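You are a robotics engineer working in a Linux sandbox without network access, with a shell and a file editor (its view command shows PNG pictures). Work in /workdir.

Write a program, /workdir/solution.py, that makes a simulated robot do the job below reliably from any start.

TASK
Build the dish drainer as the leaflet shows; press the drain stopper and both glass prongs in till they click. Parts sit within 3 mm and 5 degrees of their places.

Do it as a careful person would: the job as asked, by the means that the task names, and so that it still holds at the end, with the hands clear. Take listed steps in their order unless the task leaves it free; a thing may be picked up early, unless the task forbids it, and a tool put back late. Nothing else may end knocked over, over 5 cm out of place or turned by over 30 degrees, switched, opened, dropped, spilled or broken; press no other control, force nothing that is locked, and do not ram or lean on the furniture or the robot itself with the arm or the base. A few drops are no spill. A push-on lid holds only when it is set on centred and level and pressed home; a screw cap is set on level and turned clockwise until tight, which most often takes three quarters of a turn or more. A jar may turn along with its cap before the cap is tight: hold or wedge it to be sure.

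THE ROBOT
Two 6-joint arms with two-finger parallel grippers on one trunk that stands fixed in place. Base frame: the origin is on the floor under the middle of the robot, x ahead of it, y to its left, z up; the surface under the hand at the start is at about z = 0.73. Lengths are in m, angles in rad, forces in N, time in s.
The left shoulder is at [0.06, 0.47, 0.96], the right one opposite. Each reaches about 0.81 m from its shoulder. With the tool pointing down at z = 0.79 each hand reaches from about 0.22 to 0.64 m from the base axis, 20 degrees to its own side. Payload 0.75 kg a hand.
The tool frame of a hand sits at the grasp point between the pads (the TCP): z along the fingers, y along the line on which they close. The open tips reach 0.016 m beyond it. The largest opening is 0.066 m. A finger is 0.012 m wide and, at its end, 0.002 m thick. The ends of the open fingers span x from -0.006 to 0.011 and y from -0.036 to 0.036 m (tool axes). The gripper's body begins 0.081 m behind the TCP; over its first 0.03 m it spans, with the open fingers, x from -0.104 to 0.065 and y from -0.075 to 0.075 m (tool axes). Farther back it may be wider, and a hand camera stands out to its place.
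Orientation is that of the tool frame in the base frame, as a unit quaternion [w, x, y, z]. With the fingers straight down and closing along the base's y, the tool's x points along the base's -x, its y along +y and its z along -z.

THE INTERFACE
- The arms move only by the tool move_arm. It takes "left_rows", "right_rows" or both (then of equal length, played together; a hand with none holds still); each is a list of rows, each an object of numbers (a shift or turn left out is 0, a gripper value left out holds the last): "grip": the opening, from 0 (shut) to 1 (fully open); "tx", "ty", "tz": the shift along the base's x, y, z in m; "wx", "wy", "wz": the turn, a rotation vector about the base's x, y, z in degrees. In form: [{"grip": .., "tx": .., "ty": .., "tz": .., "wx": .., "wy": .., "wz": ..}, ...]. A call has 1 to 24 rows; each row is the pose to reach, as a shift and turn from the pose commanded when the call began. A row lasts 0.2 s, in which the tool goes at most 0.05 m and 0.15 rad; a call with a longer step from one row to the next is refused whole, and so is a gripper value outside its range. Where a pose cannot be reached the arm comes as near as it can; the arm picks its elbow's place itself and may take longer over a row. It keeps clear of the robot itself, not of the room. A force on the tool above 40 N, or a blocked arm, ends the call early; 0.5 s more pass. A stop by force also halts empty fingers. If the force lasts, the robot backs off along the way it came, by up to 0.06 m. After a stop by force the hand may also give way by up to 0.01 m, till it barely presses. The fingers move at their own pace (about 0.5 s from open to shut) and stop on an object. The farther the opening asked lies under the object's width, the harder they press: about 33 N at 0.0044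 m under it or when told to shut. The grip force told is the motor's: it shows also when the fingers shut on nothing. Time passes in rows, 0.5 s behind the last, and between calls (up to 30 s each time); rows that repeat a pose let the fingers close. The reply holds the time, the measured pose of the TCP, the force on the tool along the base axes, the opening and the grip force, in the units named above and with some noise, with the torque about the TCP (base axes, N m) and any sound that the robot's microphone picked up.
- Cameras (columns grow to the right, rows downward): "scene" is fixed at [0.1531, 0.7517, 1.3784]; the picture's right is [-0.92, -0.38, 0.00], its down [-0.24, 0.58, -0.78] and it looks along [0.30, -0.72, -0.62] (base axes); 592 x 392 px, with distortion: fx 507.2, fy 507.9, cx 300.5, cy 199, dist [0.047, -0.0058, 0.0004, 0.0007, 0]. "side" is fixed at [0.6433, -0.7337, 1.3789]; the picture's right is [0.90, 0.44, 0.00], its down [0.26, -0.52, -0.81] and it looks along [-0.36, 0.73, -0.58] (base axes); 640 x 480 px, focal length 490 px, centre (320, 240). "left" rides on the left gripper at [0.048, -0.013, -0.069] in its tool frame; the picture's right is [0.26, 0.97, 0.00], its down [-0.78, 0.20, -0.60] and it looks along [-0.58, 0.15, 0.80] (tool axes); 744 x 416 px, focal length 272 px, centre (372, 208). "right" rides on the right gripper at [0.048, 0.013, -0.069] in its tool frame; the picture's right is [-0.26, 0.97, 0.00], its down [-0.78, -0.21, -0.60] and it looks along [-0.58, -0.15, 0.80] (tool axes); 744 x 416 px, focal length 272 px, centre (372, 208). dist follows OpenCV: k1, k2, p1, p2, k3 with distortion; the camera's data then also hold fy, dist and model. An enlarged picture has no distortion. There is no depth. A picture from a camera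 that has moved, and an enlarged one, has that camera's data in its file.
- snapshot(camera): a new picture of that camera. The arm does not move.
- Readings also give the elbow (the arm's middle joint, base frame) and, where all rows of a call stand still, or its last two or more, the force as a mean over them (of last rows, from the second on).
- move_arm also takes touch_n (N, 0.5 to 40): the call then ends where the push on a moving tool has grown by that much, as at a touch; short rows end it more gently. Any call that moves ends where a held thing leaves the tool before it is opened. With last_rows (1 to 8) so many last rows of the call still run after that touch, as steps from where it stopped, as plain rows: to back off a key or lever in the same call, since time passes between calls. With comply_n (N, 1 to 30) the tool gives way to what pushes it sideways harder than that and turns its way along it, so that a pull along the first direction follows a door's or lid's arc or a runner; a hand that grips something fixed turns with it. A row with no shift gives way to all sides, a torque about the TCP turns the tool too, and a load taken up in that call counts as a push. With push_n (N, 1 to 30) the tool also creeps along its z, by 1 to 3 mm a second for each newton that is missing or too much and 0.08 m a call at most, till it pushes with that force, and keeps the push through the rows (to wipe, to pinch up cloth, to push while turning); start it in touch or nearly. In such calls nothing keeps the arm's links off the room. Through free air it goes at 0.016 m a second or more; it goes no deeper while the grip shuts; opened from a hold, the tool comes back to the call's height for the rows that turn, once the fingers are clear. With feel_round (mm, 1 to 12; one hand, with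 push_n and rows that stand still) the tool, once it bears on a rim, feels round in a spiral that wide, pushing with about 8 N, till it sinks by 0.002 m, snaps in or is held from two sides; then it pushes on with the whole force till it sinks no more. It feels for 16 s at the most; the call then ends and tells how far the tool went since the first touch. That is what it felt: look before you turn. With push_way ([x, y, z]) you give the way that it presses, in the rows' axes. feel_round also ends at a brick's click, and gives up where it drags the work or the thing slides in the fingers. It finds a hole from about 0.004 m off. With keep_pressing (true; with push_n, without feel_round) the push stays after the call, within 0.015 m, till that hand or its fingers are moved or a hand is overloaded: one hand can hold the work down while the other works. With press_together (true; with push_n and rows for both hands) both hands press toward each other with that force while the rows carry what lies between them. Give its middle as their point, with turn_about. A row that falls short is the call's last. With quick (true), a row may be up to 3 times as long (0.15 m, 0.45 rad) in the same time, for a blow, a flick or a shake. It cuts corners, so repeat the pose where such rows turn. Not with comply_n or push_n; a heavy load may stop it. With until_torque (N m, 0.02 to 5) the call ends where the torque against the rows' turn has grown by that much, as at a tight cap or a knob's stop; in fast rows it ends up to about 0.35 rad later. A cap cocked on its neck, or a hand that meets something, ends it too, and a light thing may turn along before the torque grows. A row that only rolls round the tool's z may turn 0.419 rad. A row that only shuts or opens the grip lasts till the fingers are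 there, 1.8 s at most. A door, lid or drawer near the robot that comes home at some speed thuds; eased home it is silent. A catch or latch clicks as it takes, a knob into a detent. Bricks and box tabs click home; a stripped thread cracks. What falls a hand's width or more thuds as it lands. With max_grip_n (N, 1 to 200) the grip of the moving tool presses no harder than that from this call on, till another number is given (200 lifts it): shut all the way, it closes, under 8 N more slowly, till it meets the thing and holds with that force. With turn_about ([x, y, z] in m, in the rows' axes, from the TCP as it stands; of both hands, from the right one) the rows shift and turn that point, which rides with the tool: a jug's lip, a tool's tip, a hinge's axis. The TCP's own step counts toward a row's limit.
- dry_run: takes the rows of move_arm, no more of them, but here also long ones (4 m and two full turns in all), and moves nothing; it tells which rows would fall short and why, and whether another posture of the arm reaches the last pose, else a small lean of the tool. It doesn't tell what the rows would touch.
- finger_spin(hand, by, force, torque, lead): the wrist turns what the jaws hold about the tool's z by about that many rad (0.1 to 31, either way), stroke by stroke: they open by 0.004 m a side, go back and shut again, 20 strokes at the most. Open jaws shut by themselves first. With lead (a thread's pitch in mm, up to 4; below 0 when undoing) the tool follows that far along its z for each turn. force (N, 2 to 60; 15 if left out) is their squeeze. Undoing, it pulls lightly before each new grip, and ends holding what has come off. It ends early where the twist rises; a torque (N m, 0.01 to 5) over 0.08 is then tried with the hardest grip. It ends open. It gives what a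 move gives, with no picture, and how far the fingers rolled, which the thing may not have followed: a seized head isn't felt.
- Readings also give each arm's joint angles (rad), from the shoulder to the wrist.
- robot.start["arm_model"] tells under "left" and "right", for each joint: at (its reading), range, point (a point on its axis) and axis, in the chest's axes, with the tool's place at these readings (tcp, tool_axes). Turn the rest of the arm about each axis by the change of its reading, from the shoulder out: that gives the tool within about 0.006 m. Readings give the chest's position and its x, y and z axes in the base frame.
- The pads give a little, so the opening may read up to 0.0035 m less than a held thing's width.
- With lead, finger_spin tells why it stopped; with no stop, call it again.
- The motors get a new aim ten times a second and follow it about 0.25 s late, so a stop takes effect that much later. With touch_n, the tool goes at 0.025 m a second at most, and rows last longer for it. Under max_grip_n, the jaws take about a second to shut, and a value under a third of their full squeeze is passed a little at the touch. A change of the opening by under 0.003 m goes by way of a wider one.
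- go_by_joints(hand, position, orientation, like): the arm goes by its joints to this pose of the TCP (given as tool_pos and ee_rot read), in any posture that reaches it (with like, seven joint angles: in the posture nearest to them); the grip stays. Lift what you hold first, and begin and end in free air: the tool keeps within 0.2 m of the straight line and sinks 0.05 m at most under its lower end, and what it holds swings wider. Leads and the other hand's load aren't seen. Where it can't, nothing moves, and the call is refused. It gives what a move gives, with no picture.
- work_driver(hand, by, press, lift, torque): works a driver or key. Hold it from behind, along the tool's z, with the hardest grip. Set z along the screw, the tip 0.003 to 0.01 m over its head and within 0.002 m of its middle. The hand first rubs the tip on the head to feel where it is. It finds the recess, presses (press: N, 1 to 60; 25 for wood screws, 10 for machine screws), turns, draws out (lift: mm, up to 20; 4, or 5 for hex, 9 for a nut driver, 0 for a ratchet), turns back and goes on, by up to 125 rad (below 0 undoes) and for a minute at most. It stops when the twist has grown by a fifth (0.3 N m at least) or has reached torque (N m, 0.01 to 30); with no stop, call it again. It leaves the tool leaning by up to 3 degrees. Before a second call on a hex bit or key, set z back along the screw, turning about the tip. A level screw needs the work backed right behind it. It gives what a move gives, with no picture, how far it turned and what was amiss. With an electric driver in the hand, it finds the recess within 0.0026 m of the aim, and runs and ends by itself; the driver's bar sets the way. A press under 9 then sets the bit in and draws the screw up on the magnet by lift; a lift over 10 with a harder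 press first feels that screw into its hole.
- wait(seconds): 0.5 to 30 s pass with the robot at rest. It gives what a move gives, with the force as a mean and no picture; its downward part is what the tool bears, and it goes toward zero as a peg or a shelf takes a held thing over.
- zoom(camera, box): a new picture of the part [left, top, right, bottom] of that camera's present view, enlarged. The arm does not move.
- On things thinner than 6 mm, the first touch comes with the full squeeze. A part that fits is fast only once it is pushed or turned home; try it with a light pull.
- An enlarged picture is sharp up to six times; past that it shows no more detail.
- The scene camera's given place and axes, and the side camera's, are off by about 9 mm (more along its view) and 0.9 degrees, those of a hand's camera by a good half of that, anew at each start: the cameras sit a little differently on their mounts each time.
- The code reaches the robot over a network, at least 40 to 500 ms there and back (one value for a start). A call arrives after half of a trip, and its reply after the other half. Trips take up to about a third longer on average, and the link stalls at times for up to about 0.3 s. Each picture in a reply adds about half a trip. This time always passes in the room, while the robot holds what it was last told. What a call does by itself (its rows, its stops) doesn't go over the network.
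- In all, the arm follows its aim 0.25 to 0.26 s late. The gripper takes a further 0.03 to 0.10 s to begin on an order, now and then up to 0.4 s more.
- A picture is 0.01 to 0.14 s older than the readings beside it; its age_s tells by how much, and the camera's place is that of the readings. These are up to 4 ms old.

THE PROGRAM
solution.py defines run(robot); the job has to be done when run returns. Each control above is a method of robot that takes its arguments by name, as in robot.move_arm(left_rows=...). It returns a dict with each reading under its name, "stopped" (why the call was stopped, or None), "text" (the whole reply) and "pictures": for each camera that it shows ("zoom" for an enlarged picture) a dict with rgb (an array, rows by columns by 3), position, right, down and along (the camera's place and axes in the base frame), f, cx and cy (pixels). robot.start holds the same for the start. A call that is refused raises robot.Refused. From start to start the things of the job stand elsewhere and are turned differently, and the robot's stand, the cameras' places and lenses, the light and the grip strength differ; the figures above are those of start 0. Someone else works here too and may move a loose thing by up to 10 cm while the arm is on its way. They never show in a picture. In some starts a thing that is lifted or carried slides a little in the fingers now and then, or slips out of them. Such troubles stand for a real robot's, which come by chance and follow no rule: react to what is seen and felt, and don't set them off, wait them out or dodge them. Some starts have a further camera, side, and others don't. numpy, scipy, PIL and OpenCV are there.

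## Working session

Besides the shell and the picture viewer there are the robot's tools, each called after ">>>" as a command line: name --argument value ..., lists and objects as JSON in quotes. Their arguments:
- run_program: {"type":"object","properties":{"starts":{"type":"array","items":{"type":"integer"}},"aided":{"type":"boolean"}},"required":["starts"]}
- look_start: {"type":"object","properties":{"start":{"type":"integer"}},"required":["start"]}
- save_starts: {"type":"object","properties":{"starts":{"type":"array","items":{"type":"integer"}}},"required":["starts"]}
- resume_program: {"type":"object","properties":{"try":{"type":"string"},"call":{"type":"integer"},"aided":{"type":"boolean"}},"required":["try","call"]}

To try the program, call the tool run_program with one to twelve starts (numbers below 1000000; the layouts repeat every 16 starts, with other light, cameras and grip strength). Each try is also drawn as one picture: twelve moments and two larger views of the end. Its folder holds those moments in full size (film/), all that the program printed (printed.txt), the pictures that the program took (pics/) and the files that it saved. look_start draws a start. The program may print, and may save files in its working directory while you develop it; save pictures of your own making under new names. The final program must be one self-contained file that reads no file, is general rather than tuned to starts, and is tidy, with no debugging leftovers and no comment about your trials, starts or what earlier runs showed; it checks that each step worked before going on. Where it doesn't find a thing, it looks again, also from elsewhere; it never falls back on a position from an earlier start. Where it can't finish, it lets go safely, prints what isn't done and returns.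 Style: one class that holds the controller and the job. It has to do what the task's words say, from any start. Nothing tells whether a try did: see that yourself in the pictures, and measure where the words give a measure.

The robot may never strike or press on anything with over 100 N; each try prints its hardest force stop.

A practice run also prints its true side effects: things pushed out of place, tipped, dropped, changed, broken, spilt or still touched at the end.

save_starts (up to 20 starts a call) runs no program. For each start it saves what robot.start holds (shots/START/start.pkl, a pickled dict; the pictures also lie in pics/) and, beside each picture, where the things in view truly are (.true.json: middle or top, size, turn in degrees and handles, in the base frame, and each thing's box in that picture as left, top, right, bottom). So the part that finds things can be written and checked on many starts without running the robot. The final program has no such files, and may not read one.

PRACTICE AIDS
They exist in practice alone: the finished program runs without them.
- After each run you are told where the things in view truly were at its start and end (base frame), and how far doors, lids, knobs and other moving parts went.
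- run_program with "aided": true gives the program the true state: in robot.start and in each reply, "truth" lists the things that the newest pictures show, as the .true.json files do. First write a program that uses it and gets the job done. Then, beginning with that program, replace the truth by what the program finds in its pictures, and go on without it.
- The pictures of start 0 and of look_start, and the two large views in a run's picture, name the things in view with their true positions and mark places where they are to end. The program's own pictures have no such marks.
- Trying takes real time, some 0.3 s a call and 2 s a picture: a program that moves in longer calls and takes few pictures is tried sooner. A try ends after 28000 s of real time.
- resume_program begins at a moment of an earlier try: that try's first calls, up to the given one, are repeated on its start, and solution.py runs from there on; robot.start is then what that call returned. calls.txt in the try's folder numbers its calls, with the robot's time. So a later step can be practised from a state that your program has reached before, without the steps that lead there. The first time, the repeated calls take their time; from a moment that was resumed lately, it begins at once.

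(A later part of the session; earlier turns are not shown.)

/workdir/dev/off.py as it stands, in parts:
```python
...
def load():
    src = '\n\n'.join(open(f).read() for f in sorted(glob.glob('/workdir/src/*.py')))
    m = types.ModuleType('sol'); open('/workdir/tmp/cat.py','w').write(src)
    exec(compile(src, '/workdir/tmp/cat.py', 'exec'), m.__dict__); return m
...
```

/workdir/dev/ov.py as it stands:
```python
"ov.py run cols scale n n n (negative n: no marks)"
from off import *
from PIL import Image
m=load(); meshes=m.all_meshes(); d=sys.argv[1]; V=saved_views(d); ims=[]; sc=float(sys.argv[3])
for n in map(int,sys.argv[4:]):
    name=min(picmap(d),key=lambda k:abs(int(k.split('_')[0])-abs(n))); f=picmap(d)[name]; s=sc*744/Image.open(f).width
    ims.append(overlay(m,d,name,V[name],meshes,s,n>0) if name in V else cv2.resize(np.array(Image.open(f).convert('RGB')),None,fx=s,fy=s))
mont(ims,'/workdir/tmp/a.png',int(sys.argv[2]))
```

```bash
cd /workdir/dev; cat lg.sh; cat wrap.py; grep -n "slide\|Setback\|do not get" ../runs/021_start26/log.txt | head -30
```

```text
#!/bin/sh
# lg.sh run from to [nosteer]
awk -v a=$2 -v b=$3 '$1>=a && $1<=b' /workdir/runs/$1/log.txt | grep -v "confirm base True" | grep -v "${4:-zzzz}" | sed 's/ e \[.*F/ F/; s/; the commanded pose.*//; s/ real [0-9]*//; s/^\([0-9]*\) [0-9]*s */\1 /' | cut -c1-${W:-170}


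# ================= development wrapper =================
import pickle as _pk, time as _tm, traceback as _tb
class _Robot:
    def __init__(s, r):
        s.r, s.start, s.Refused, s.n, s.t, s.truth = r, r.start, r.Refused, 0, 0, r.start.get('truth')
        s.f = open('log.pkl', 'wb'); s.txt = open('log.txt', 'w'); s.t0 = _tm.time(); s.keep('start', {}, r.start)
    def keep(s, name, k, r):
        for cam, p in r['pictures'].items(): p['file'] = '%03d_%s.png' % (s.n, cam)
        s.dump((name, s.n, k, dict(r, pictures={c: {a: b for a, b in p.items() if a != 'rgb'} for c, p in r['pictures'].items()})))
    def dump(s, x): _pk.dump(x, s.f); s.f.flush()
    def say(s, *a): print('%d %.0fs' % (s.n, s.t), *a, file=s.txt, flush=True)
    def __getattr__(s, name):
        def call(**k):
            r = getattr(s.r, name)(**k); s.n += 1; s.t = r.get('time_s', s.t); s.keep(name, k, r)
            if r['pictures']: s.truth = r.get('truth')
            if r['stopped'] or r.get('heard') or any('reach' in x for x in r): s.say('  !!', r['stopped'], r.get('heard'), [(x, v) for x, v in r.items() if 'reach' in x])
            return r
        return call
def _f(v, k=1e3, d=1): return '[' + ' '.join('%.*f' % (d, x * k) for x in np.ravel(v)) + ']'
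def _g(g): return _f(g[:3]) + _f(g[3:], 1 / DEG)
class _Dev(DrainerBuilder):
    plan = None
    def new_view(s, arm, picture, blur=1.0):
        v = super().new_view(arm, picture, blur); v.file = picture['file']; return v
    def fit(s, view, thing, *a, **k):
        r = super().fit(view, thing, *a, **k)
        if r[1]: s.fits = getattr(s, 'fits', [])[-40:] + ['%s%s:%.2f/%d' % (thing.kind[:2], view.file[-6], *r)]
        return r
    def keep_views(s, views):
        for v in views:
            W = inverse(s.pose(v.camera, v))
            s.robot.dump(('view', s.robot.n, v.file, dict(f=v.f, centre=v.centre, size=v.size, W=W, arm=v.arm.name,
                things=[(t.kind, W @ s.pose(t, v), t.parent.kind) for t in s.located()], fingers=[(a.opening, W @ s.pose(a, v)) for a in s.arms])))
    def find(s, thing, views, *a, **k):
        s.fits = []; r = super().find(thing, views, *a, **k); s.keep_views(views)
        s.robot.say('find', thing.kind, r, *((_f(s.pose(thing)[:3, 3], 1, 3), '%.0f' % (yaw_of(s.pose(thing)) / DEG), thing.parent.kind, s.true_state(thing) if thing.kind in HOLDS and s.base.parent else '') if r else s.fits[:12])); return r
    def confirm(s, thing, views, *a, **k):
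        s.fits = []; root = s.root(thing); T = s.pose(root)
        try: super().confirm(thing, views, *a, **k)
        finally:
            s.keep_views(views); s.robot.say('  confirm', thing.kind, bool(root.parent), _g(gap(T, s.pose(root))), *s.fits[:14]); s.fits = []
    def measure_held(s, arm, views):
        s.fits = []; H = s.in_hand(arm)
        try: super().measure_held(arm, views)
        finally:
            s.keep_views(views); s.robot.say('  held', s.state() if s.plan else '', *s.fits, 'inhand', _g(gap(H, s.in_hand(arm))), s.true_state(arm.held)); s.fits = []
    def state(s):
        return _g(gap(s.seat_pose(s.plan.seat) @ s.plan.spin, s.pose(s.plan.part)))
    def true_state(s, part):
        tr = s.robot.truth or []; name = dict(rail='drainer rail', hoop='plate hoop', cup='cutlery cup', divider='cup divider', prong='glass prong', stopper='drain stopper')[part.kind]
        B = [t for t in tr if t['name'] == 'drainer base']; c = s.box(part)[0][:3, 3]; P = [t for t in tr if t['name'] == name and norm(c - t['centre']) < 0.025]
        if not P: return ''
        P = min(P, key=lambda t: norm(c - t['centre']))
        return 'err ' + _f(c - P['centre'] - ((s.pose(s.base) @ [.001, 0, .012, 1])[:3] - B[0]['centre'] if B else 0)) + ' tilt %.1f/%s' % (np.arccos(min(1, s.pose(part)[2, 2])) / DEG, P['tilt'])
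    def steer(s, arm, goal, *a, **k):
        super().steer(arm, goal, *a, **k)
        s.robot.say('    steer', s.state() if arm.held and s.plan else _g(gap(goal, s.pose(arm))), 'push', k.get('push'), 'F', _f(arm.force, 1, 0))
    def watch(s, arm, points, *a, **k):
        r = super().watch(arm, points, *a, **k); s.robot.say('  watch', arm.name, r, 'cam-target', _f(s.pose(arm.camera)[:3, 3] - points.mean(0), d=0)); return r
    def set_grip(s, arm, opening):
        super().set_grip(arm, opening); s.robot.say('  grip %.4f' % opening, arm.opening)
    def desc(s, g):
        T = g.tool @ frame(PAD); return '%s %s%d/%d' % (g.part.kind, g.arm.name[0].upper(), round(np.arccos(-T[2, 2]) / DEG), round(1e3 * norm(T[:2, 3])))
    def pick(s, grip, seat):
        s.robot.say('PICK', s.desc(grip), 'real %.0f' % (_tm.time() - s.robot.t0)); super().pick(grip, seat)
    def change_hands(s, grip, meeting):
        s.robot.say('PASS', s.desc(grip)); super().change_hands(grip, meeting)
    def place(s, plan):
        s.plan = plan; s.robot.say('PLACE', plan.part.kind, plan.arm.name, _f(plan.seat.rel[:3, 3], d=0))
        try: return super().place(plan)
        finally: s.plan = None
    def sink(s, plan):
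        r = super().sink(plan)
        if not r: s.robot.say('STUCK', s.state())
        return r
    def shows(s, part, views):
        s.fits = []; r = super().shows(part, views); s.keep_views(views)
        if not r: s.robot.say('UNSEEN', part.kind, *s.fits)
        return r
    def sits(s, part, seat):
        r = super().sits(part, seat); s.robot.say('END', part.kind, r, *s.fits, _f(s.offset(part, seat)), s.true_state(part)); return r
    def tops(s):
        s.robot.say('TOPS', _f([carry(inverse(s.seat_pose(h.seat)) @ s.pose(h), [HOOP_TOP])[0, 0] for h in s.fitted('hoop')]), _f([s.x[h.slot][0] for h in s.fitted('rail')]), _f([s.x[h.slot][5] for h in s.fitted('hoop')], 1 / DEG))
    def right_hoops(s):
        s.tops(); s.robot.say('STRAIGHT'); super().right_hoops()
    def wiggle(s, arm, seat):
        T = s.pose(arm) @ frame(PAD); super().wiggle(arm, seat); s.robot.say('  WIGGLE', _g(gap(T, s.pose(arm) @ frame(PAD))), '%.1f' % (1e3 * carry(inverse(s.seat_pose(seat)) @ s.pose(arm), [PAD])[0, 0]), arm.opening)
    def review(s):
        s.robot.say('REVIEW'); super().review()
    def advance(s):
        try: super().advance()
        except RuntimeError as e: s.robot.say('FAILED', e); raise
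    def slide_base(s, slide):
        T = s.pose(s.base); s.robot.say('SLIDE', slide.arm.name[0].upper(), _f(slide.stops[-1][:2], d=0), 'at', _f(slide.tool[:3, 3]))
        super().slide_base(slide); s.robot.say('END slid', _g(gap(T, s.pose(s.base))))
def run(robot):
    r = _Robot(robot)
    try: _Dev(r).build()
    except Exception: r.say(_tb.format_exc()); print(_tb.format_exc()[-600:])
    r.say('FINISHED real %.0f cpu %.0f' % (_tm.time() - r.t0, _tm.process_time()))
81:106 153s FAILED the fingers do not get to the base
```

```bash
cd /workdir/dev; sed -n 1,14p ../runs/021_start26/log.txt | cut -c1-200; sed -n 66,110p ../runs/021_start26/log.txt | cut -c1-220
```

```text
12 12s find base True [0.570 0.015 0.729] -89 table 
12 12s find hoop holder True [0.564 0.383 0.730] 62 table 
12 12s find prong holder True [0.708 -0.224 0.730] 91 table 
12 12s find divider rack True [0.545 -0.295 0.730] 108 table 
12 12s find rail True [0.382 -0.087 0.730] 89 table err [-0.1 -0.1 0.0] tilt 0.0/0
12 12s find rail True [0.416 0.265 0.730] 83 table err [0.6 0.6 0.0] tilt 0.0/0
12 12s find stopper True [0.475 -0.240 0.730] 36 table err [-0.8 0.3 0.5] tilt 0.0/0
12 12s find cup True [0.434 -0.343 0.730] 45 table err [1.0 -2.0 -0.0] tilt 0.0/0
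12 12s PICK stopper R10/0 real 38
14 21s   confirm stopper True [1.7 0.9 0.1][-0.0 0.0 0.6] sth:0.75/200
16 23s   confirm stopper True [0.1 0.1 -0.0][0.0 0.0 0.3] sth:0.78/212
17 25s     steer [-1.3 -0.8 -1.7][-0.3 0.1 0.1] push None F [-11 -6 5]
19 27s     steer [-0.9 -0.0 -0.1][-0.1 0.3 -0.1] push None F [-11 -6 6]
21 29s   grip 0.0000 0.0124
84 120s     steer [-0.0 0.3 10.8][0.0 -0.1 -0.1] push 0.0 F [-11 7 5]
85 122s     steer [0.4 -0.9 7.8][-0.1 -0.4 -0.0] push 0.0 F [0 0 6]
86 123s     steer [0.5 -0.6 5.3][-0.2 -0.4 -0.1] push 0.0 F [1 0 5]
87 124s     steer [0.1 0.2 1.9][-0.1 -0.1 0.1] push 0.0 F [-14 8 4]
88 125s     steer [0.6 -0.8 0.9][-0.2 -0.5 -0.1] push 0.0 F [-2 1 7]
90 127s   grip 0.0380 0.038
93 129s   confirm base True [-0.2 -0.8 -0.1][0.0 -0.0 -0.0] bao:0.59/89 baf:0.82/93 rao:0.87/439 raf:0.82/284
93 129s END rail True rao:0.87/440 raf:0.82/282 [0.5 0.1] err [0.1 0.5 0.1] tilt 0.2/0
93 129s SLIDE L [-52 63] at [-97.0 -103.0 26.0]
97 141s   confirm base True [3.9 0.1 -0.0][0.0 0.0 0.2] baf:0.80/245 raf:0.86/292 stf:0.82/107
99 143s   confirm base True [0.7 0.1 -0.1][0.0 -0.0 0.1] baf:0.83/112 raf:0.84/167 stf:0.82/107
100 145s     steer [-2.5 1.5 -2.8][-0.2 -0.1 -0.2] push None F [-4 2 4]
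102 147s     steer [1.9 -0.1 5.7][-0.3 -0.6 -0.1] push None F [-18 17 12]
103 149s     steer [2.0 -0.2 5.7][-0.3 -0.5 0.1] push None F [-18 18 12]
105 151s   grip 0.0160 0.016
106 153s FAILED the fingers do not get to the base
106 153s SLIDE L [-56 62] at [-103.0 -103.0 26.0]
109 165s   confirm base True [-4.5 2.6 -0.2][-0.0 -0.0 0.1] baf:0.69/114 raf:0.77/131
111 167s   confirm base False [-0.7 -0.3 -727.1][-0.0 0.0 -0.1] baf:0.86/86 raf:0.09/125
113 169s   grip 0.0166 0.0166
114 171s FAILED the base is not where it was
116 180s   watch left True cam-target [-163 107 273]
118 182s   watch left True cam-target [-91 179 273]
120 186s   watch right True cam-target [-99 -186 255]
121 186s find base True [0.574 0.011 0.727] -90 table 
121 186s PICK rail L35/60 real 339
124 194s   confirm rail True [0.5 -1.5 -0.1][-0.0 -0.0 -0.5] raf:0.86/178
126 196s   confirm rail True [1.0 -0.5 -0.0][0.0 0.0 0.1] raf:0.86/176
127 198s     steer [-0.2 -0.2 0.1][-0.3 0.1 -0.1] push None F [-12 14 5]
129 200s     steer [0.7 0.5 2.2][-0.2 0.1 0.1] push None F [-11 16 9]
131 203s   grip 0.0000 0.023
133 205s   held  raf:0.67/188 inhand [0.3 2.7 -0.3][0.1 0.5 -0.4] err [-2.9 -0.0 0.0] tilt 0.6/0
133 205s PLACE rail left [386 -91 0]
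135 212s   watch right True cam-target [136 -75 191]
137 212s   held [1.6 -1.9 107.5][0.0 0.8 0.2] raf:0.73/187 rah:0.74/184 inhand [0.2 0.0 -0.2][-0.3 0.1 -0.3] err [-2.6 1.1 -0.5] tilt 0.8/0
139 216s     steer [-1.7 1.5 19.4][0.1 0.3 -0.1] push None F [-9 12 6]
140 217s     steer [-0.4 0.0 15.7][0.0 0.2 0.0] push None F [-10 14 6]
141 218s     steer [0.6 -0.6 15.3][-0.1 -0.3 0.0] push None F [-5 7 5]
143 218s   held [0.4 -0.8 14.8][0.0 -0.6 -0.2] raf:0.78/187 rao:0.85/374 inhand [-0.3 0.2 0.3][-0.1 -0.2 0.1] err [-3.1 0.3 -0.2] tilt 0.6/1
144 220s     steer [-1.2 -1.3 9.7][-0.1 -0.2 -0.4] push None F [-8 9 5]
145 221s     steer [-0.2 -0.1 7.2][-0.0 0.0 -0.2] push None F [-6 7 6]
147 221s   held [-0.4 0.0 7.2][-0.1 -0.1 -0.3] raf:0.78/188 rao:0.73/375 inhand [-0.0 0.1 0.0][0.0 -0.0 0.1] err [-2.8 0.3 0.2] tilt 0.1/1
148 222s     steer [0.3 -0.5 4.3][-0.2 0.2 0.2] push None F [-5 6 6]
149 224s     steer [2.5 -0.6 3.3][-0.1 -0.6 0.3] push None F [-5 6 4]
150 225s     steer [0.2 -0.6 2.5][-0.2 -0.0 0.1] push None F [-4 1 3]
```

```bash
cd /workdir; cat src/c_est.py
```

```text
class DrainerBuilder:
    """The controller of both arms and the job."""

    # Standard deviations: joint zeros and sag; what they leave unexplained at a posture; camera mount.
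    JOINT_SD = np.r_[np.array([0.7, 0.8, 1, 1.5, 2, 2.5]) * DEG, 0.03, 0.05, 0.15, 0.15]
    DRIFT_SD = np.r_[[1.2 * MM] * 3, [0.3 * DEG] * 3]
    MOUNT_SD = np.r_[3.5 * MM, 3.5 * MM, 7 * MM, [0.4 * DEG] * 3]
    # A seat that costs more than EASY calls for a slide of the base; beyond HOPELESS, a hold is of no use.
    EASY = 1.3
    HOPELESS = 9
    # So many steps may pass without another part going in; a seat is granted so many slides and fillings.
    PATIENCE = 24
    SLIDES = 2
    FILLS = 3
    RIM_OPENING = 0.016

    def __init__(self, robot):
        self.robot = robot
        self.random = np.random.default_rng(0)
        self.meshes = all_meshes()
        self.x, self.P = np.zeros(0), np.zeros((0, 0))
        self.view_slots = [self.new_slot(np.zeros(6)) for _ in range(16)]
        self.table = Record(kind='table', parent=None, rel=flat(z=TABLE), slot=self.new_slot([0, 0, 2 * MM, 0, 0, 0]))
        self.things = []
        self.fixtures = [TABLE_BOX, TRUNK_BOX]
        self.base = self.new_thing('base')
        for kind in ('hoop holder', 'prong holder', 'divider rack', 'rail', 'rail', 'stopper', 'cup'):
            self.new_thing(kind)
        self.first_place = None
        self.seats = seats_on(self.base, STEPS)
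        self.holds = {kind: all_holds(kind, self.meshes[kind]) for kind in HOLDS}
        self.heard = ''
        self.reviews, self.finished = 0, False
        self.arms = [self.new_arm('left', 1), self.new_arm('right', -1)]
        self.take_readings(robot.start)
        for arm in self.arms:
            arm.command = arm.q.copy()
            arm.camera = Record(kind='camera', parent=arm, slot=self.new_slot(self.MOUNT_SD),
                                rel=inverse(arm.read) @ camera_pose(robot.start['pictures'][arm.name]))

    # ------------------------------------------------------------ what is where

    def new_slot(self, sd):
        """Adds unknowns to the filter."""
        slot = slice(len(self.x), len(self.x) + len(sd))
        self.x, self.P = np.pad(self.x, (0, len(sd))), np.pad(self.P, (0, len(sd)))
        self.loosen(slot, sd)
        return slot

    def loosen(self, slot, sd, keep=1.0, about=None):
        """Keeps a share of what the filter knows in a slot and adds new uncertainty, given in the axes about."""
        spread = np.diag(sd) if about is None else adjoint(about) * sd
        self.x[slot] *= keep
        self.P[slot] *= keep
        self.P[:, slot] *= keep
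        self.P[slot, slot] += spread @ spread.T

    def new_arm(self, name, side):
        shoulder = np.add(self.robot.start['arm_model'][name]['point'][1], self.robot.start['chest position'])
        return Record(kind='arm', name=name, side=side, shoulder=shoulder, q=None, held=None, tool=None, play=np.zeros(6), failed=[],
                      joint_slot=self.new_slot(self.JOINT_SD), drift_slot=self.new_slot(self.DRIFT_SD))

    def new_thing(self, kind, home=None):
        thing = Record(kind=kind, mesh=self.meshes[kind], parent=None, rel=np.eye(4), slot=self.new_slot(np.zeros(6)),
                       home=home, seat=None, lost_at=None, handled=False, tries=0)
        self.things.append(thing)
        for place in seats_on(thing, STOCK.get(kind, [])):
            along = 3 * MM if place.kind == 'divider' else MM
            self.put(self.new_thing(place.kind, place), thing, place.rel, [along, MM, 0.5 * MM] + [DEG] * 3)
        return thing

    def other(self, arm):
        return self.arms[arm is self.arms[0]]

    def free_arms(self):
        return [arm for arm in self.arms if not arm.held]

    def take_readings(self, reply):
        for arm in self.arms:
            w, *xyz = reply[arm.name + '_ee_rot']
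            arm.read = frame(reply[arm.name + '_tool_pos'], Rotation.from_quat([*xyz, w]).as_matrix())
            arm.opening = reply[arm.name + '_grip_width']
            arm.force = np.array(reply[arm.name + '_force'])
            q = joints_for(arm.shoulder, arm.read)
            if arm.q is not None:
                keep = np.exp(-norm((q - arm.q) * [1, 1, 1, 0.5, 0.5, 0.3]) / 1.5)
                self.loosen(arm.drift_slot, self.DRIFT_SD * np.sqrt(1 - keep ** 2), keep)
            arm.q = q
        self.heard += str(reply.get('heard', ''))

    def tool_chain(self, arm, q):
        """The true tool pose at the joint readings q, and how it moves with the filter's unknowns."""
        T, axes, places = forward(arm.shoulder, q)
        weight_at = (T[:3, 3] + places[3]) / 2
        torque = (axes * np.cross(weight_at - places, [0, 0, -1])).sum(1)
        bending = np.c_[np.eye(6), np.diag(torque)[:, 1:5]]
        G = np.zeros((6, len(self.x)))
        G[:, arm.joint_slot] = np.c_[np.cross(places, axes), axes].T @ bending
        T = forward(arm.shoulder, q + bending @ self.x[arm.joint_slot])[0]
        return self.link(T, G, arm.drift_slot)

    def link(self, T, G, slot):
        T = T @ frame(self.x[slot][:3], rot(self.x[slot][3:]))
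        G[:, slot] = adjoint(T)
        return T, G

    def chain(self, body, view=None):
        """Pose of a thing or a tool (as it was in a view), and how it moves with the filter's unknowns."""
        if body is None:
            return np.eye(4), np.zeros((6, len(self.x)))
        if body.kind == 'arm':
            T, G = self.tool_chain(body, view.q[body.name] if view else body.q)
            return self.link(T, G, view.slot) if view and body is view.arm else (T, G)
        T, G = self.chain(body.parent, view)
        return self.link(T @ body.rel, G, body.slot) if body.slot else (T @ body.rel, G)

    def pose(self, body, view=None):
        return self.chain(body, view)[0]

    def put(self, thing, parent, rel, sd):
        """Gives a thing a new place, forgetting the old one."""
        thing.parent, thing.rel = parent, rel
        self.loosen(thing.slot, sd, keep=0)

    def hand_over(self, thing, parent, sd):
        """Lets a thing ride on another body from now on, staying where it is."""
        (T, G), (Tp, Gp) = self.chain(thing), self.chain(parent)
        A = np.eye(len(self.x))
        A[thing.slot] = adjoint(inverse(T)) @ (G - Gp)
        self.P = A @ self.P @ A.T
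        self.x[thing.slot] = 0
        thing.parent, thing.rel = parent, inverse(Tp) @ T
        self.loosen(thing.slot, sd)

    def slide_sd(self, T, shift, turn):
        """Uncertainty, in its own axes, of a thing that can slide and spin on a level surface."""
        up = np.abs(T[2, :3])
        return np.r_[0.05 * MM + shift * np.sqrt(np.maximum(1 - up ** 2, 0)), 0.02 * DEG + turn * up]

    def family(self, thing):
        return [thing] + [t for child in self.things if child.parent is thing for t in self.family(child)]

    def root(self, thing):
        return thing if thing.parent.kind in ('table', 'arm') else self.root(thing.parent)

    def located(self):
        roots = [t for t in self.things if t.parent and t.parent.kind in ('table', 'arm')]
        return [t for root in roots for t in self.family(root)]

    # ------------------------------------------------------------ seeing

    def new_view(self, arm, picture, blur=1.0):
        slot = self.view_slots.pop(0)
        self.view_slots.append(slot)
        self.loosen(slot, blur * np.r_[[0.15 * MM] * 3, [0.05 * DEG] * 3], keep=0)
        q = {a.name: a.q for a in self.arms}
        q[arm.name] = joints_for(arm.shoulder, camera_pose(picture) @ inverse(arm.camera.rel))
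        return Record(arm=arm, slot=slot, q=q, camera=arm.camera,
                      fingers=Record(kind='fingers', mesh=finger_mesh(arm.opening), parent=arm, rel=np.eye(4), slot=None),
                      image=picture['rgb'].astype('f4'), size=np.array(picture['rgb'].shape[1::-1]), f=picture['f'],
                      centre=np.array([picture['cx'], picture['cy']]) - 0.5, layers=None)

    def snapshot(self, arm, blur=1.0):
        return self.new_view(arm, self.robot.snapshot(camera=arm.name)['pictures'][arm.name], blur)

    def close_up(self, arm, points):
        """An enlarged picture that takes in the given points."""
        lens = self.robot.start['pictures'][arm.name]
        X = carry(inverse(self.pose(arm.camera)), points)
        uv = project(Record(f=lens['f'], centre=np.array([lens['cx'], lens['cy']])), X)
        size = np.array(lens['rgb'].shape[1::-1])
        half = size * np.clip(((np.ptp(uv, axis=0) + 16) / size).max(), 0.2, 1) / 2
        if half[0] > 0.42 * size[0]:
            return self.snapshot(arm)
        middle = np.clip((uv.min(0) + uv.max(0)) / 2, half, size - half)
        box = [int(v) for v in np.r_[middle - half, middle + half]]
        return self.new_view(arm, self.robot.zoom(camera=arm.name, box=box)['pictures']['zoom'])

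    def scene(self, view):
        """All models with their poses in a view's camera axes, and the way up in those axes."""
        W = inverse(self.pose(view.camera, view))
        scene = [(t.mesh, W @ self.pose(t, view)) for t in self.located() + [view.fingers]]
        far = self.other(view.arm)
        if far.held:
            scene.append((finger_mesh(far.opening), W @ self.pose(far)))
        return scene, W[:3, 2]

    def fit(self, view, thing):
        """Fits a thing's edges in a view and, if enough of them are there, tells the filter.

        Returns the share of the edge points that were found, and their number.
        """
        prior, support, count, shrink = self.x.copy(), 0.0, 0, 1.0
        for _ in range(4):
            (C, Gc), (T, G) = self.chain(view.camera, view), self.chain(thing, view)
            H = adjoint(inverse(T)) @ (G - Gc)
            S = H @ self.P @ H.T + 1e-12 * np.eye(6)
            points = contour(view, thing.mesh, inverse(C) @ T, *self.scene(view))
            if points is None:
                self.x = prior
                return 0.0, count
            J, mean, stiffness = points.J, H @ (prior - self.x), np.linalg.inv(S)
            spread = np.minimum(np.sqrt(((J @ S) * J).sum(1)), 30) * shrink
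            noise = np.hypot(0.6, 0.12 * MM * view.f / points.depth)
            offsets, merit = edges_across(view, points, 4 + 3 * np.percentile(spread, 80))
            step = np.zeros(6)
            if shrink == 1 and spread.mean() > 1.5:
                step = self.best_guess(J, S, offsets, merit, np.hypot(0.3 * spread, 1))
            for scale in (0.6, 0.45, 0.3, 0.2, 0.15, 0.1, 0.07):
                width = np.hypot(scale * spread, 1.2 * noise)
                found, trust = match(offsets, merit, J @ step, width)
                weight = trust / width ** 2 * min(0.3, 50 / len(J))
                information = (J.T * weight) @ J
                step = np.linalg.solve(information + stiffness, J.T @ (weight * found) + stiffness @ mean)
            gain = self.P @ H.T @ stiffness
            self.x = prior + gain @ (step - mean)
            support, count = np.average(trust, weights=np.where(points.either, 0.3, 1)), len(J)
            if spread.mean() < 2.5 and np.abs(J @ step).mean() < 1.5:
                break
            shrink *= 0.3
        if support < 0.45:
            self.x = prior
        else:
            self.P = self.P - gain @ (S - np.linalg.inv(information + stiffness)) @ gain.T
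            self.P = (self.P + self.P.T) / 2
        return support, count

    def best_guess(self, J, S, offsets, merit, width):
        """Of many likely small motions of a model, the one that lays most of its contour on edges."""
        few = slice(None, None, max(1, len(J) // 70))
        root = np.linalg.cholesky(S)
        draws = np.vstack([np.zeros(6), 1.2 * self.random.normal(size=(700, 6))])
        for _ in range(3):
            miss = (offsets[few] - (draws @ (J[few] @ root).T)[:, :, None]) / width[few, None]
            score = (merit[few] / (1 + 0.5 * miss ** 2)).max(2).mean(1) - 0.002 * (draws ** 2).sum(1)
            best = draws[np.argsort(-score)[:8]]
            draws = np.vstack([best, np.repeat(best, 30, 0) + 0.3 * self.random.normal(size=(240, 6))])
        return root @ best[0]

    def fit_all(self, views, things):
        """Fits things in views; returns the share of all their edge points that were found."""
        for thing in things:
            # A hoop may tip in its holes at any time.
            if thing.kind == 'hoop' and thing is not self.root(thing):
                self.loosen(slice(thing.slot.start + 4, thing.slot.start + 5), [2 * DEG], keep=0)
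        results = np.reshape([self.fit(view, thing) for thing in things for view in views], (-1, 2))
        return results.prod(1).sum() / max(results[:, 1].sum(), 25)

    def covered(self, view, things, margin):
        """The pixels on some things or within a margin of them."""
        W, mask = inverse(self.pose(view.camera, view)), np.zeros(view.image.shape[:2], np.uint8)
        for thing in things:
            corners = carry(W @ self.pose(thing, view), thing.mesh.V)[thing.mesh.F]
            for triangle in project(view, corners[corners[..., 2].max(1) > 0]):
                cv2.fillConvexPoly(mask, np.clip(triangle, -5000, 5000).astype(np.int32), 1)
        return cv2.dilate(mask, np.ones((2 * margin + 1,) * 2)) > 0

    def layers_of(self, view):
        if view.layers is None:
            view.layers = colour_layers(view, self.covered(view, [view.fingers], 4))
        return view.layers

    def layers_at(self, views, height):
        """The views' colour layers laid on a level plane."""
        total = 0
        for view in views:
            X = carry(inverse(self.pose(view.camera, view)), np.dstack([GRID, np.full(GRID.shape[:2], TABLE + height)]))
            total = total + cv2.remap(self.layers_of(view), project(view, X).astype('f4'), None, cv2.INTER_LINEAR)
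        return total[..., :-1] / np.maximum(total[..., -1:], 0.7)

    def open_cells(self, near):
        """The cells to search: those near a point, if one is given, but for the ones under the leaflet."""
        cells = np.ones(GRID.shape[:2], bool) if near is None else norm(GRID - near[:2]) < 0.16
        if self.first_place is not None:
            cells &= np.abs(GRID - self.first_place[:2, 3] - [0.35, 0]).max(2) > 0.21
        return cells

    def candidates(self, thing, views, near):
        """Poses on the table, best first, at which the colours suit a standing thing."""
        self.put(thing, self.table, np.eye(4), np.zeros(6))
        patches = {}
        for member in self.family(thing):
            corners = carry(inverse(self.pose(self.table)) @ self.pose(member), member.mesh.V)[member.mesh.F]
            for index, paints in enumerate(LAYERS):
                if set(paints) & set(member.mesh.paint):
                    patches.setdefault(index, []).extend(corners[np.isin(member.mesh.paint, paints)])
        thing.parent = None
        yaws = np.arange(0, 360, 5 if thing.mesh.half.max() > 0.06 else 12) * DEG
        scores = np.ones((len(yaws),) + GRID.shape[:2], 'f4')
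        for index, patch in patches.items():
            patch = np.array(patch)
            layer = self.layers_at(views, patch[..., 2].max() - 5 * MM)[..., index].copy()
            area = np.cross(patch[:, 1] - patch[:, 0], patch[:, 2] - patch[:, 0])[:, 2]
            patch = patch[area > 0.02 * area.max()]
            for k, yaw in enumerate(yaws):
                scores[k] *= 0.1 + np.maximum(footprint_score(layer, carry(flat(yaw=yaw), patch)[..., :2]), 0)
        best = scores.max(0) ** (1 / len(patches)) - 0.1
        best[~self.open_cells(near)] = 0
        for T, half in [self.box(known) for known in self.located() if known.parent is self.table]:
            best[box_distance(np.dstack([GRID, np.full(best.shape, T[2, 3])]), (T, half)) < 8 * MM] = 0
        found = []
        while len(found) < 4 and best.max() > max(0.08, 0.5 * found[0][0] if found else 0):
            cell = np.unravel_index(best.argmax(), best.shape)
            found.append((best[cell], flat(*GRID[cell], 0, yaws[scores[(slice(None), *cell)].argmax()])))
            best[norm(GRID - GRID[cell]) < 0.7 * thing.mesh.half.max() + 0.01] = 0
        return found

    def trial(self, thing, views, parent, rel, sd, score=0.0):
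        """How well a guess at a thing's place suits the views, and what the filter would know with it."""
        before = self.x.copy(), self.P.copy()
        self.put(thing, parent, rel, sd)
        support = self.fit_all(self.clearest(views, thing), self.family(thing))
        outcome = Record(support=support, merit=support + score, parent=parent, rel=rel, x=self.x, P=self.P)
        thing.parent, (self.x, self.P) = None, before
        return outcome

    def standing_trials(self, thing, views, near):
        guesses = self.candidates(thing, views, near)
        if thing is self.base:
            guesses = [(score, rel @ flat(yaw=turn)) for score, rel in guesses[:2] for turn in (0, np.pi)]
        sd = self.slide_sd(np.eye(4), 5 * MM, min(4 * MM / thing.mesh.half.max(), 8 * DEG))
        return [self.trial(thing, views, self.table, rel, sd, score) for score, rel in guesses]

    def clues(self, view, paint):
        """A view's edge layers and the layer of a paint, saying nothing where known things of that paint are."""
        layers = self.layers_of(view)
        clues = np.dstack([edge_layers(view), cv2.dilate(layers[..., LAYERS.index([paint])], np.ones((3, 3)))])
        blind = self.covered(view, [t for t in self.located() if paint in t.mesh.paint], 2) | (layers[..., -1] == 0)
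        blind[[0, -1]] = blind[:, [0, -1]] = True
        clues[blind] = [0] * 8 + [0.3]
        return clues

    def climb(self, poses, score):
        """Improves the best of many poses by random steps; returns a few unlike ones with their scores."""
        poses = poses[np.argsort(-score(poses))]
        for count in np.geomspace(60, 6, 24).astype(int):
            shape = (count, 24, 6)
            steps = self.random.standard_t(2, shape) * (self.random.random(shape) < 0.35) * np.sqrt(count / 60)
            steps[:, 0] = 0
            brood = np.array([[T @ frame(step[:3] * 4 * MM, rot(step[3:] * 14 * DEG)) for step in row]
                              for T, row in zip(poses, steps)])
            scores = score(brood.reshape(-1, 4, 4)).reshape(count, -1)
            poses, scores = brood[np.arange(count), scores.argmax(1)], scores.max(1)
            alike = cdist(*[(poses[:, :3, 2:] * [0.04, 1]).reshape(count, -1)] * 2) < 0.012
            order = np.argsort((alike & (scores > scores[:, None])).sum(1) * 3 / count - scores)
            poses, scores = poses[order], scores[order]
        return poses, scores

    def fallen_trials(self, part, views, near):
        """Trials of a part that may lie any way up, beginning with random poses on spots of its colour."""
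        self.fit_all(views, self.located())
        outline = outline_of(part.mesh, TELLTALE[part.kind])
        sights = [(view, self.clues(view, TELLTALE[part.kind]), inverse(self.pose(view.camera, view))) for view in views]
        cells = GRID[self.open_cells(near)]
        spots = np.vstack([np.c_[cells, np.full(len(cells), TABLE + height)] for height in np.arange(0.003, 0.15, 0.006)])
        colour = sum(clues[(*pixel_of(view, carry(W, spots)), 8)] - 0.3 for view, clues, W in sights)
        if colour.max(initial=0) < 0.5:
            return []

        def score(poses):
            sunk = np.maximum(TABLE - 4 * MM - carry(poses, outline.points[::4])[..., 2].min(1), 0)
            # A rail looks the same upside down.
            inverted = (part.kind == 'rail') & (poses[:, 2, 2] < -0.1)
            return sum(likeness(view, clues, outline, W @ poses) for view, clues, W in sights) - 30 * sunk - inverted

        spots = self.random.choice(spots[colour > 0.7 * colour.max()], 4000)
        turns = Rotation.from_quat(self.random.normal(size=(len(spots), 4))).as_matrix()
        poses, scores = self.climb(np.array([frame(*guess) for guess in zip(spots, turns)]), score)
        sd = [2 * MM] * 3 + [min(2 * MM / part.mesh.half.max(), 6 * DEG)] * 3
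        return [self.trial(part, views, self.table, inverse(self.pose(self.table)) @ T @ frame(-outline.middle), sd,
                           0.5 * score / len(views)) for T, score in zip(poses, scores)]

    def find(self, thing, views, near=None):
        """Searches views for a thing, near a point or all over the table. One that was handled may have fallen over."""
        def best_of(trials):
            return sorted((trial for trial in trials if trial.support > 0.45), key=lambda trial: trial.merit)[-1:]

        home = thing.home
        if home and home.parent is not self.table:
            found = best_of([self.trial(thing, views, home.parent, home.rel, [2 * MM, MM, MM] + [2 * DEG] * 3)])
        else:
            found = best_of(self.standing_trials(thing, views, near))
        if thing.handled and thing.kind in TELLTALE:
            found += best_of(self.fallen_trials(thing, views, near))
        if found:
            best = found[-1] if found[-1].support > found[0].support + 0.04 else found[0]
            thing.parent, thing.rel, self.x, self.P = best.parent, best.rel, best.x, best.P
            thing.lost_at = None
        if self.base.parent and self.first_place is None:
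            self.note_surroundings()
        return bool(found)

    def note_surroundings(self):
        """Marks the space behind the base, where the leaflet leans, as one to keep out of."""
        self.first_place = frame(self.pose(self.base)[:3, 3])
        leaflet = self.first_place @ frame((0.13, 0, 0), rot((0, 30 * DEG, 0))) @ frame((0.05, 0, 0.155))
        self.fixtures.append((leaflet, np.array([0.05, 0.22, 0.155])))

    def clearest(self, views, thing):
        """The views that show most of a thing, two of each hand at the most."""
        shown = []
        for view in views:
            M = inverse(self.pose(view.camera, view)) @ self.pose(thing, view)
            points = contour(view, thing.mesh, M, *self.scene(view))
            if points is not None:
                shown.append((len(points.uv), view))
        shown.sort(key=lambda s: -s[0])
        best = []
        for count, view in shown:
            if count > 0.4 * shown[0][0] and sum(v.arm is view.arm for v in best) < 2:
                best.append(view)
        return best

    def box(self, thing):
        return self.pose(thing) @ frame(thing.mesh.middle), thing.mesh.half
```

```bash
cd /workdir/dev; python3 ov.py 021_start26 2 1 97 99 109 111; cat > t30.py <<'E'
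import pickle,sys
import numpy as np
f=open('/workdir/runs/%s/log.pkl'%sys.argv[1],'rb')
a,b=int(sys.argv[2]),int(sys.argv[3])
while True:
    try: x=pickle.load(f)
    except EOFError: break
    if x[0]=='view' or not a<=x[1]<=b: continue
    r=x[3]
    B=[t for t in r.get('truth',[]) or [] if t['name']=='drainer base']
    print(x[0],x[1],r['left_tool_pos'],r['left_force'],r['left_grip_width'],[(t['centre'],t.get('yaw',t.get('turn'))) for t in B] if r['pictures'] else '')
E
python3 t30.py 021_start26 93 114
```

```text
Traceback (most recent call last):
  File "/workdir/dev/t30.py", line 11, in <module>
    print(x[0],x[1],r['left_tool_pos'],r['left_force'],r['left_grip_width'],[(t['centre'],t.get('yaw',t.get('turn'))) for t in B] if r['pictures'] else '')
                    ~^^^^^^^^^^^^^^^^^
KeyError: 'left_tool_pos'
```

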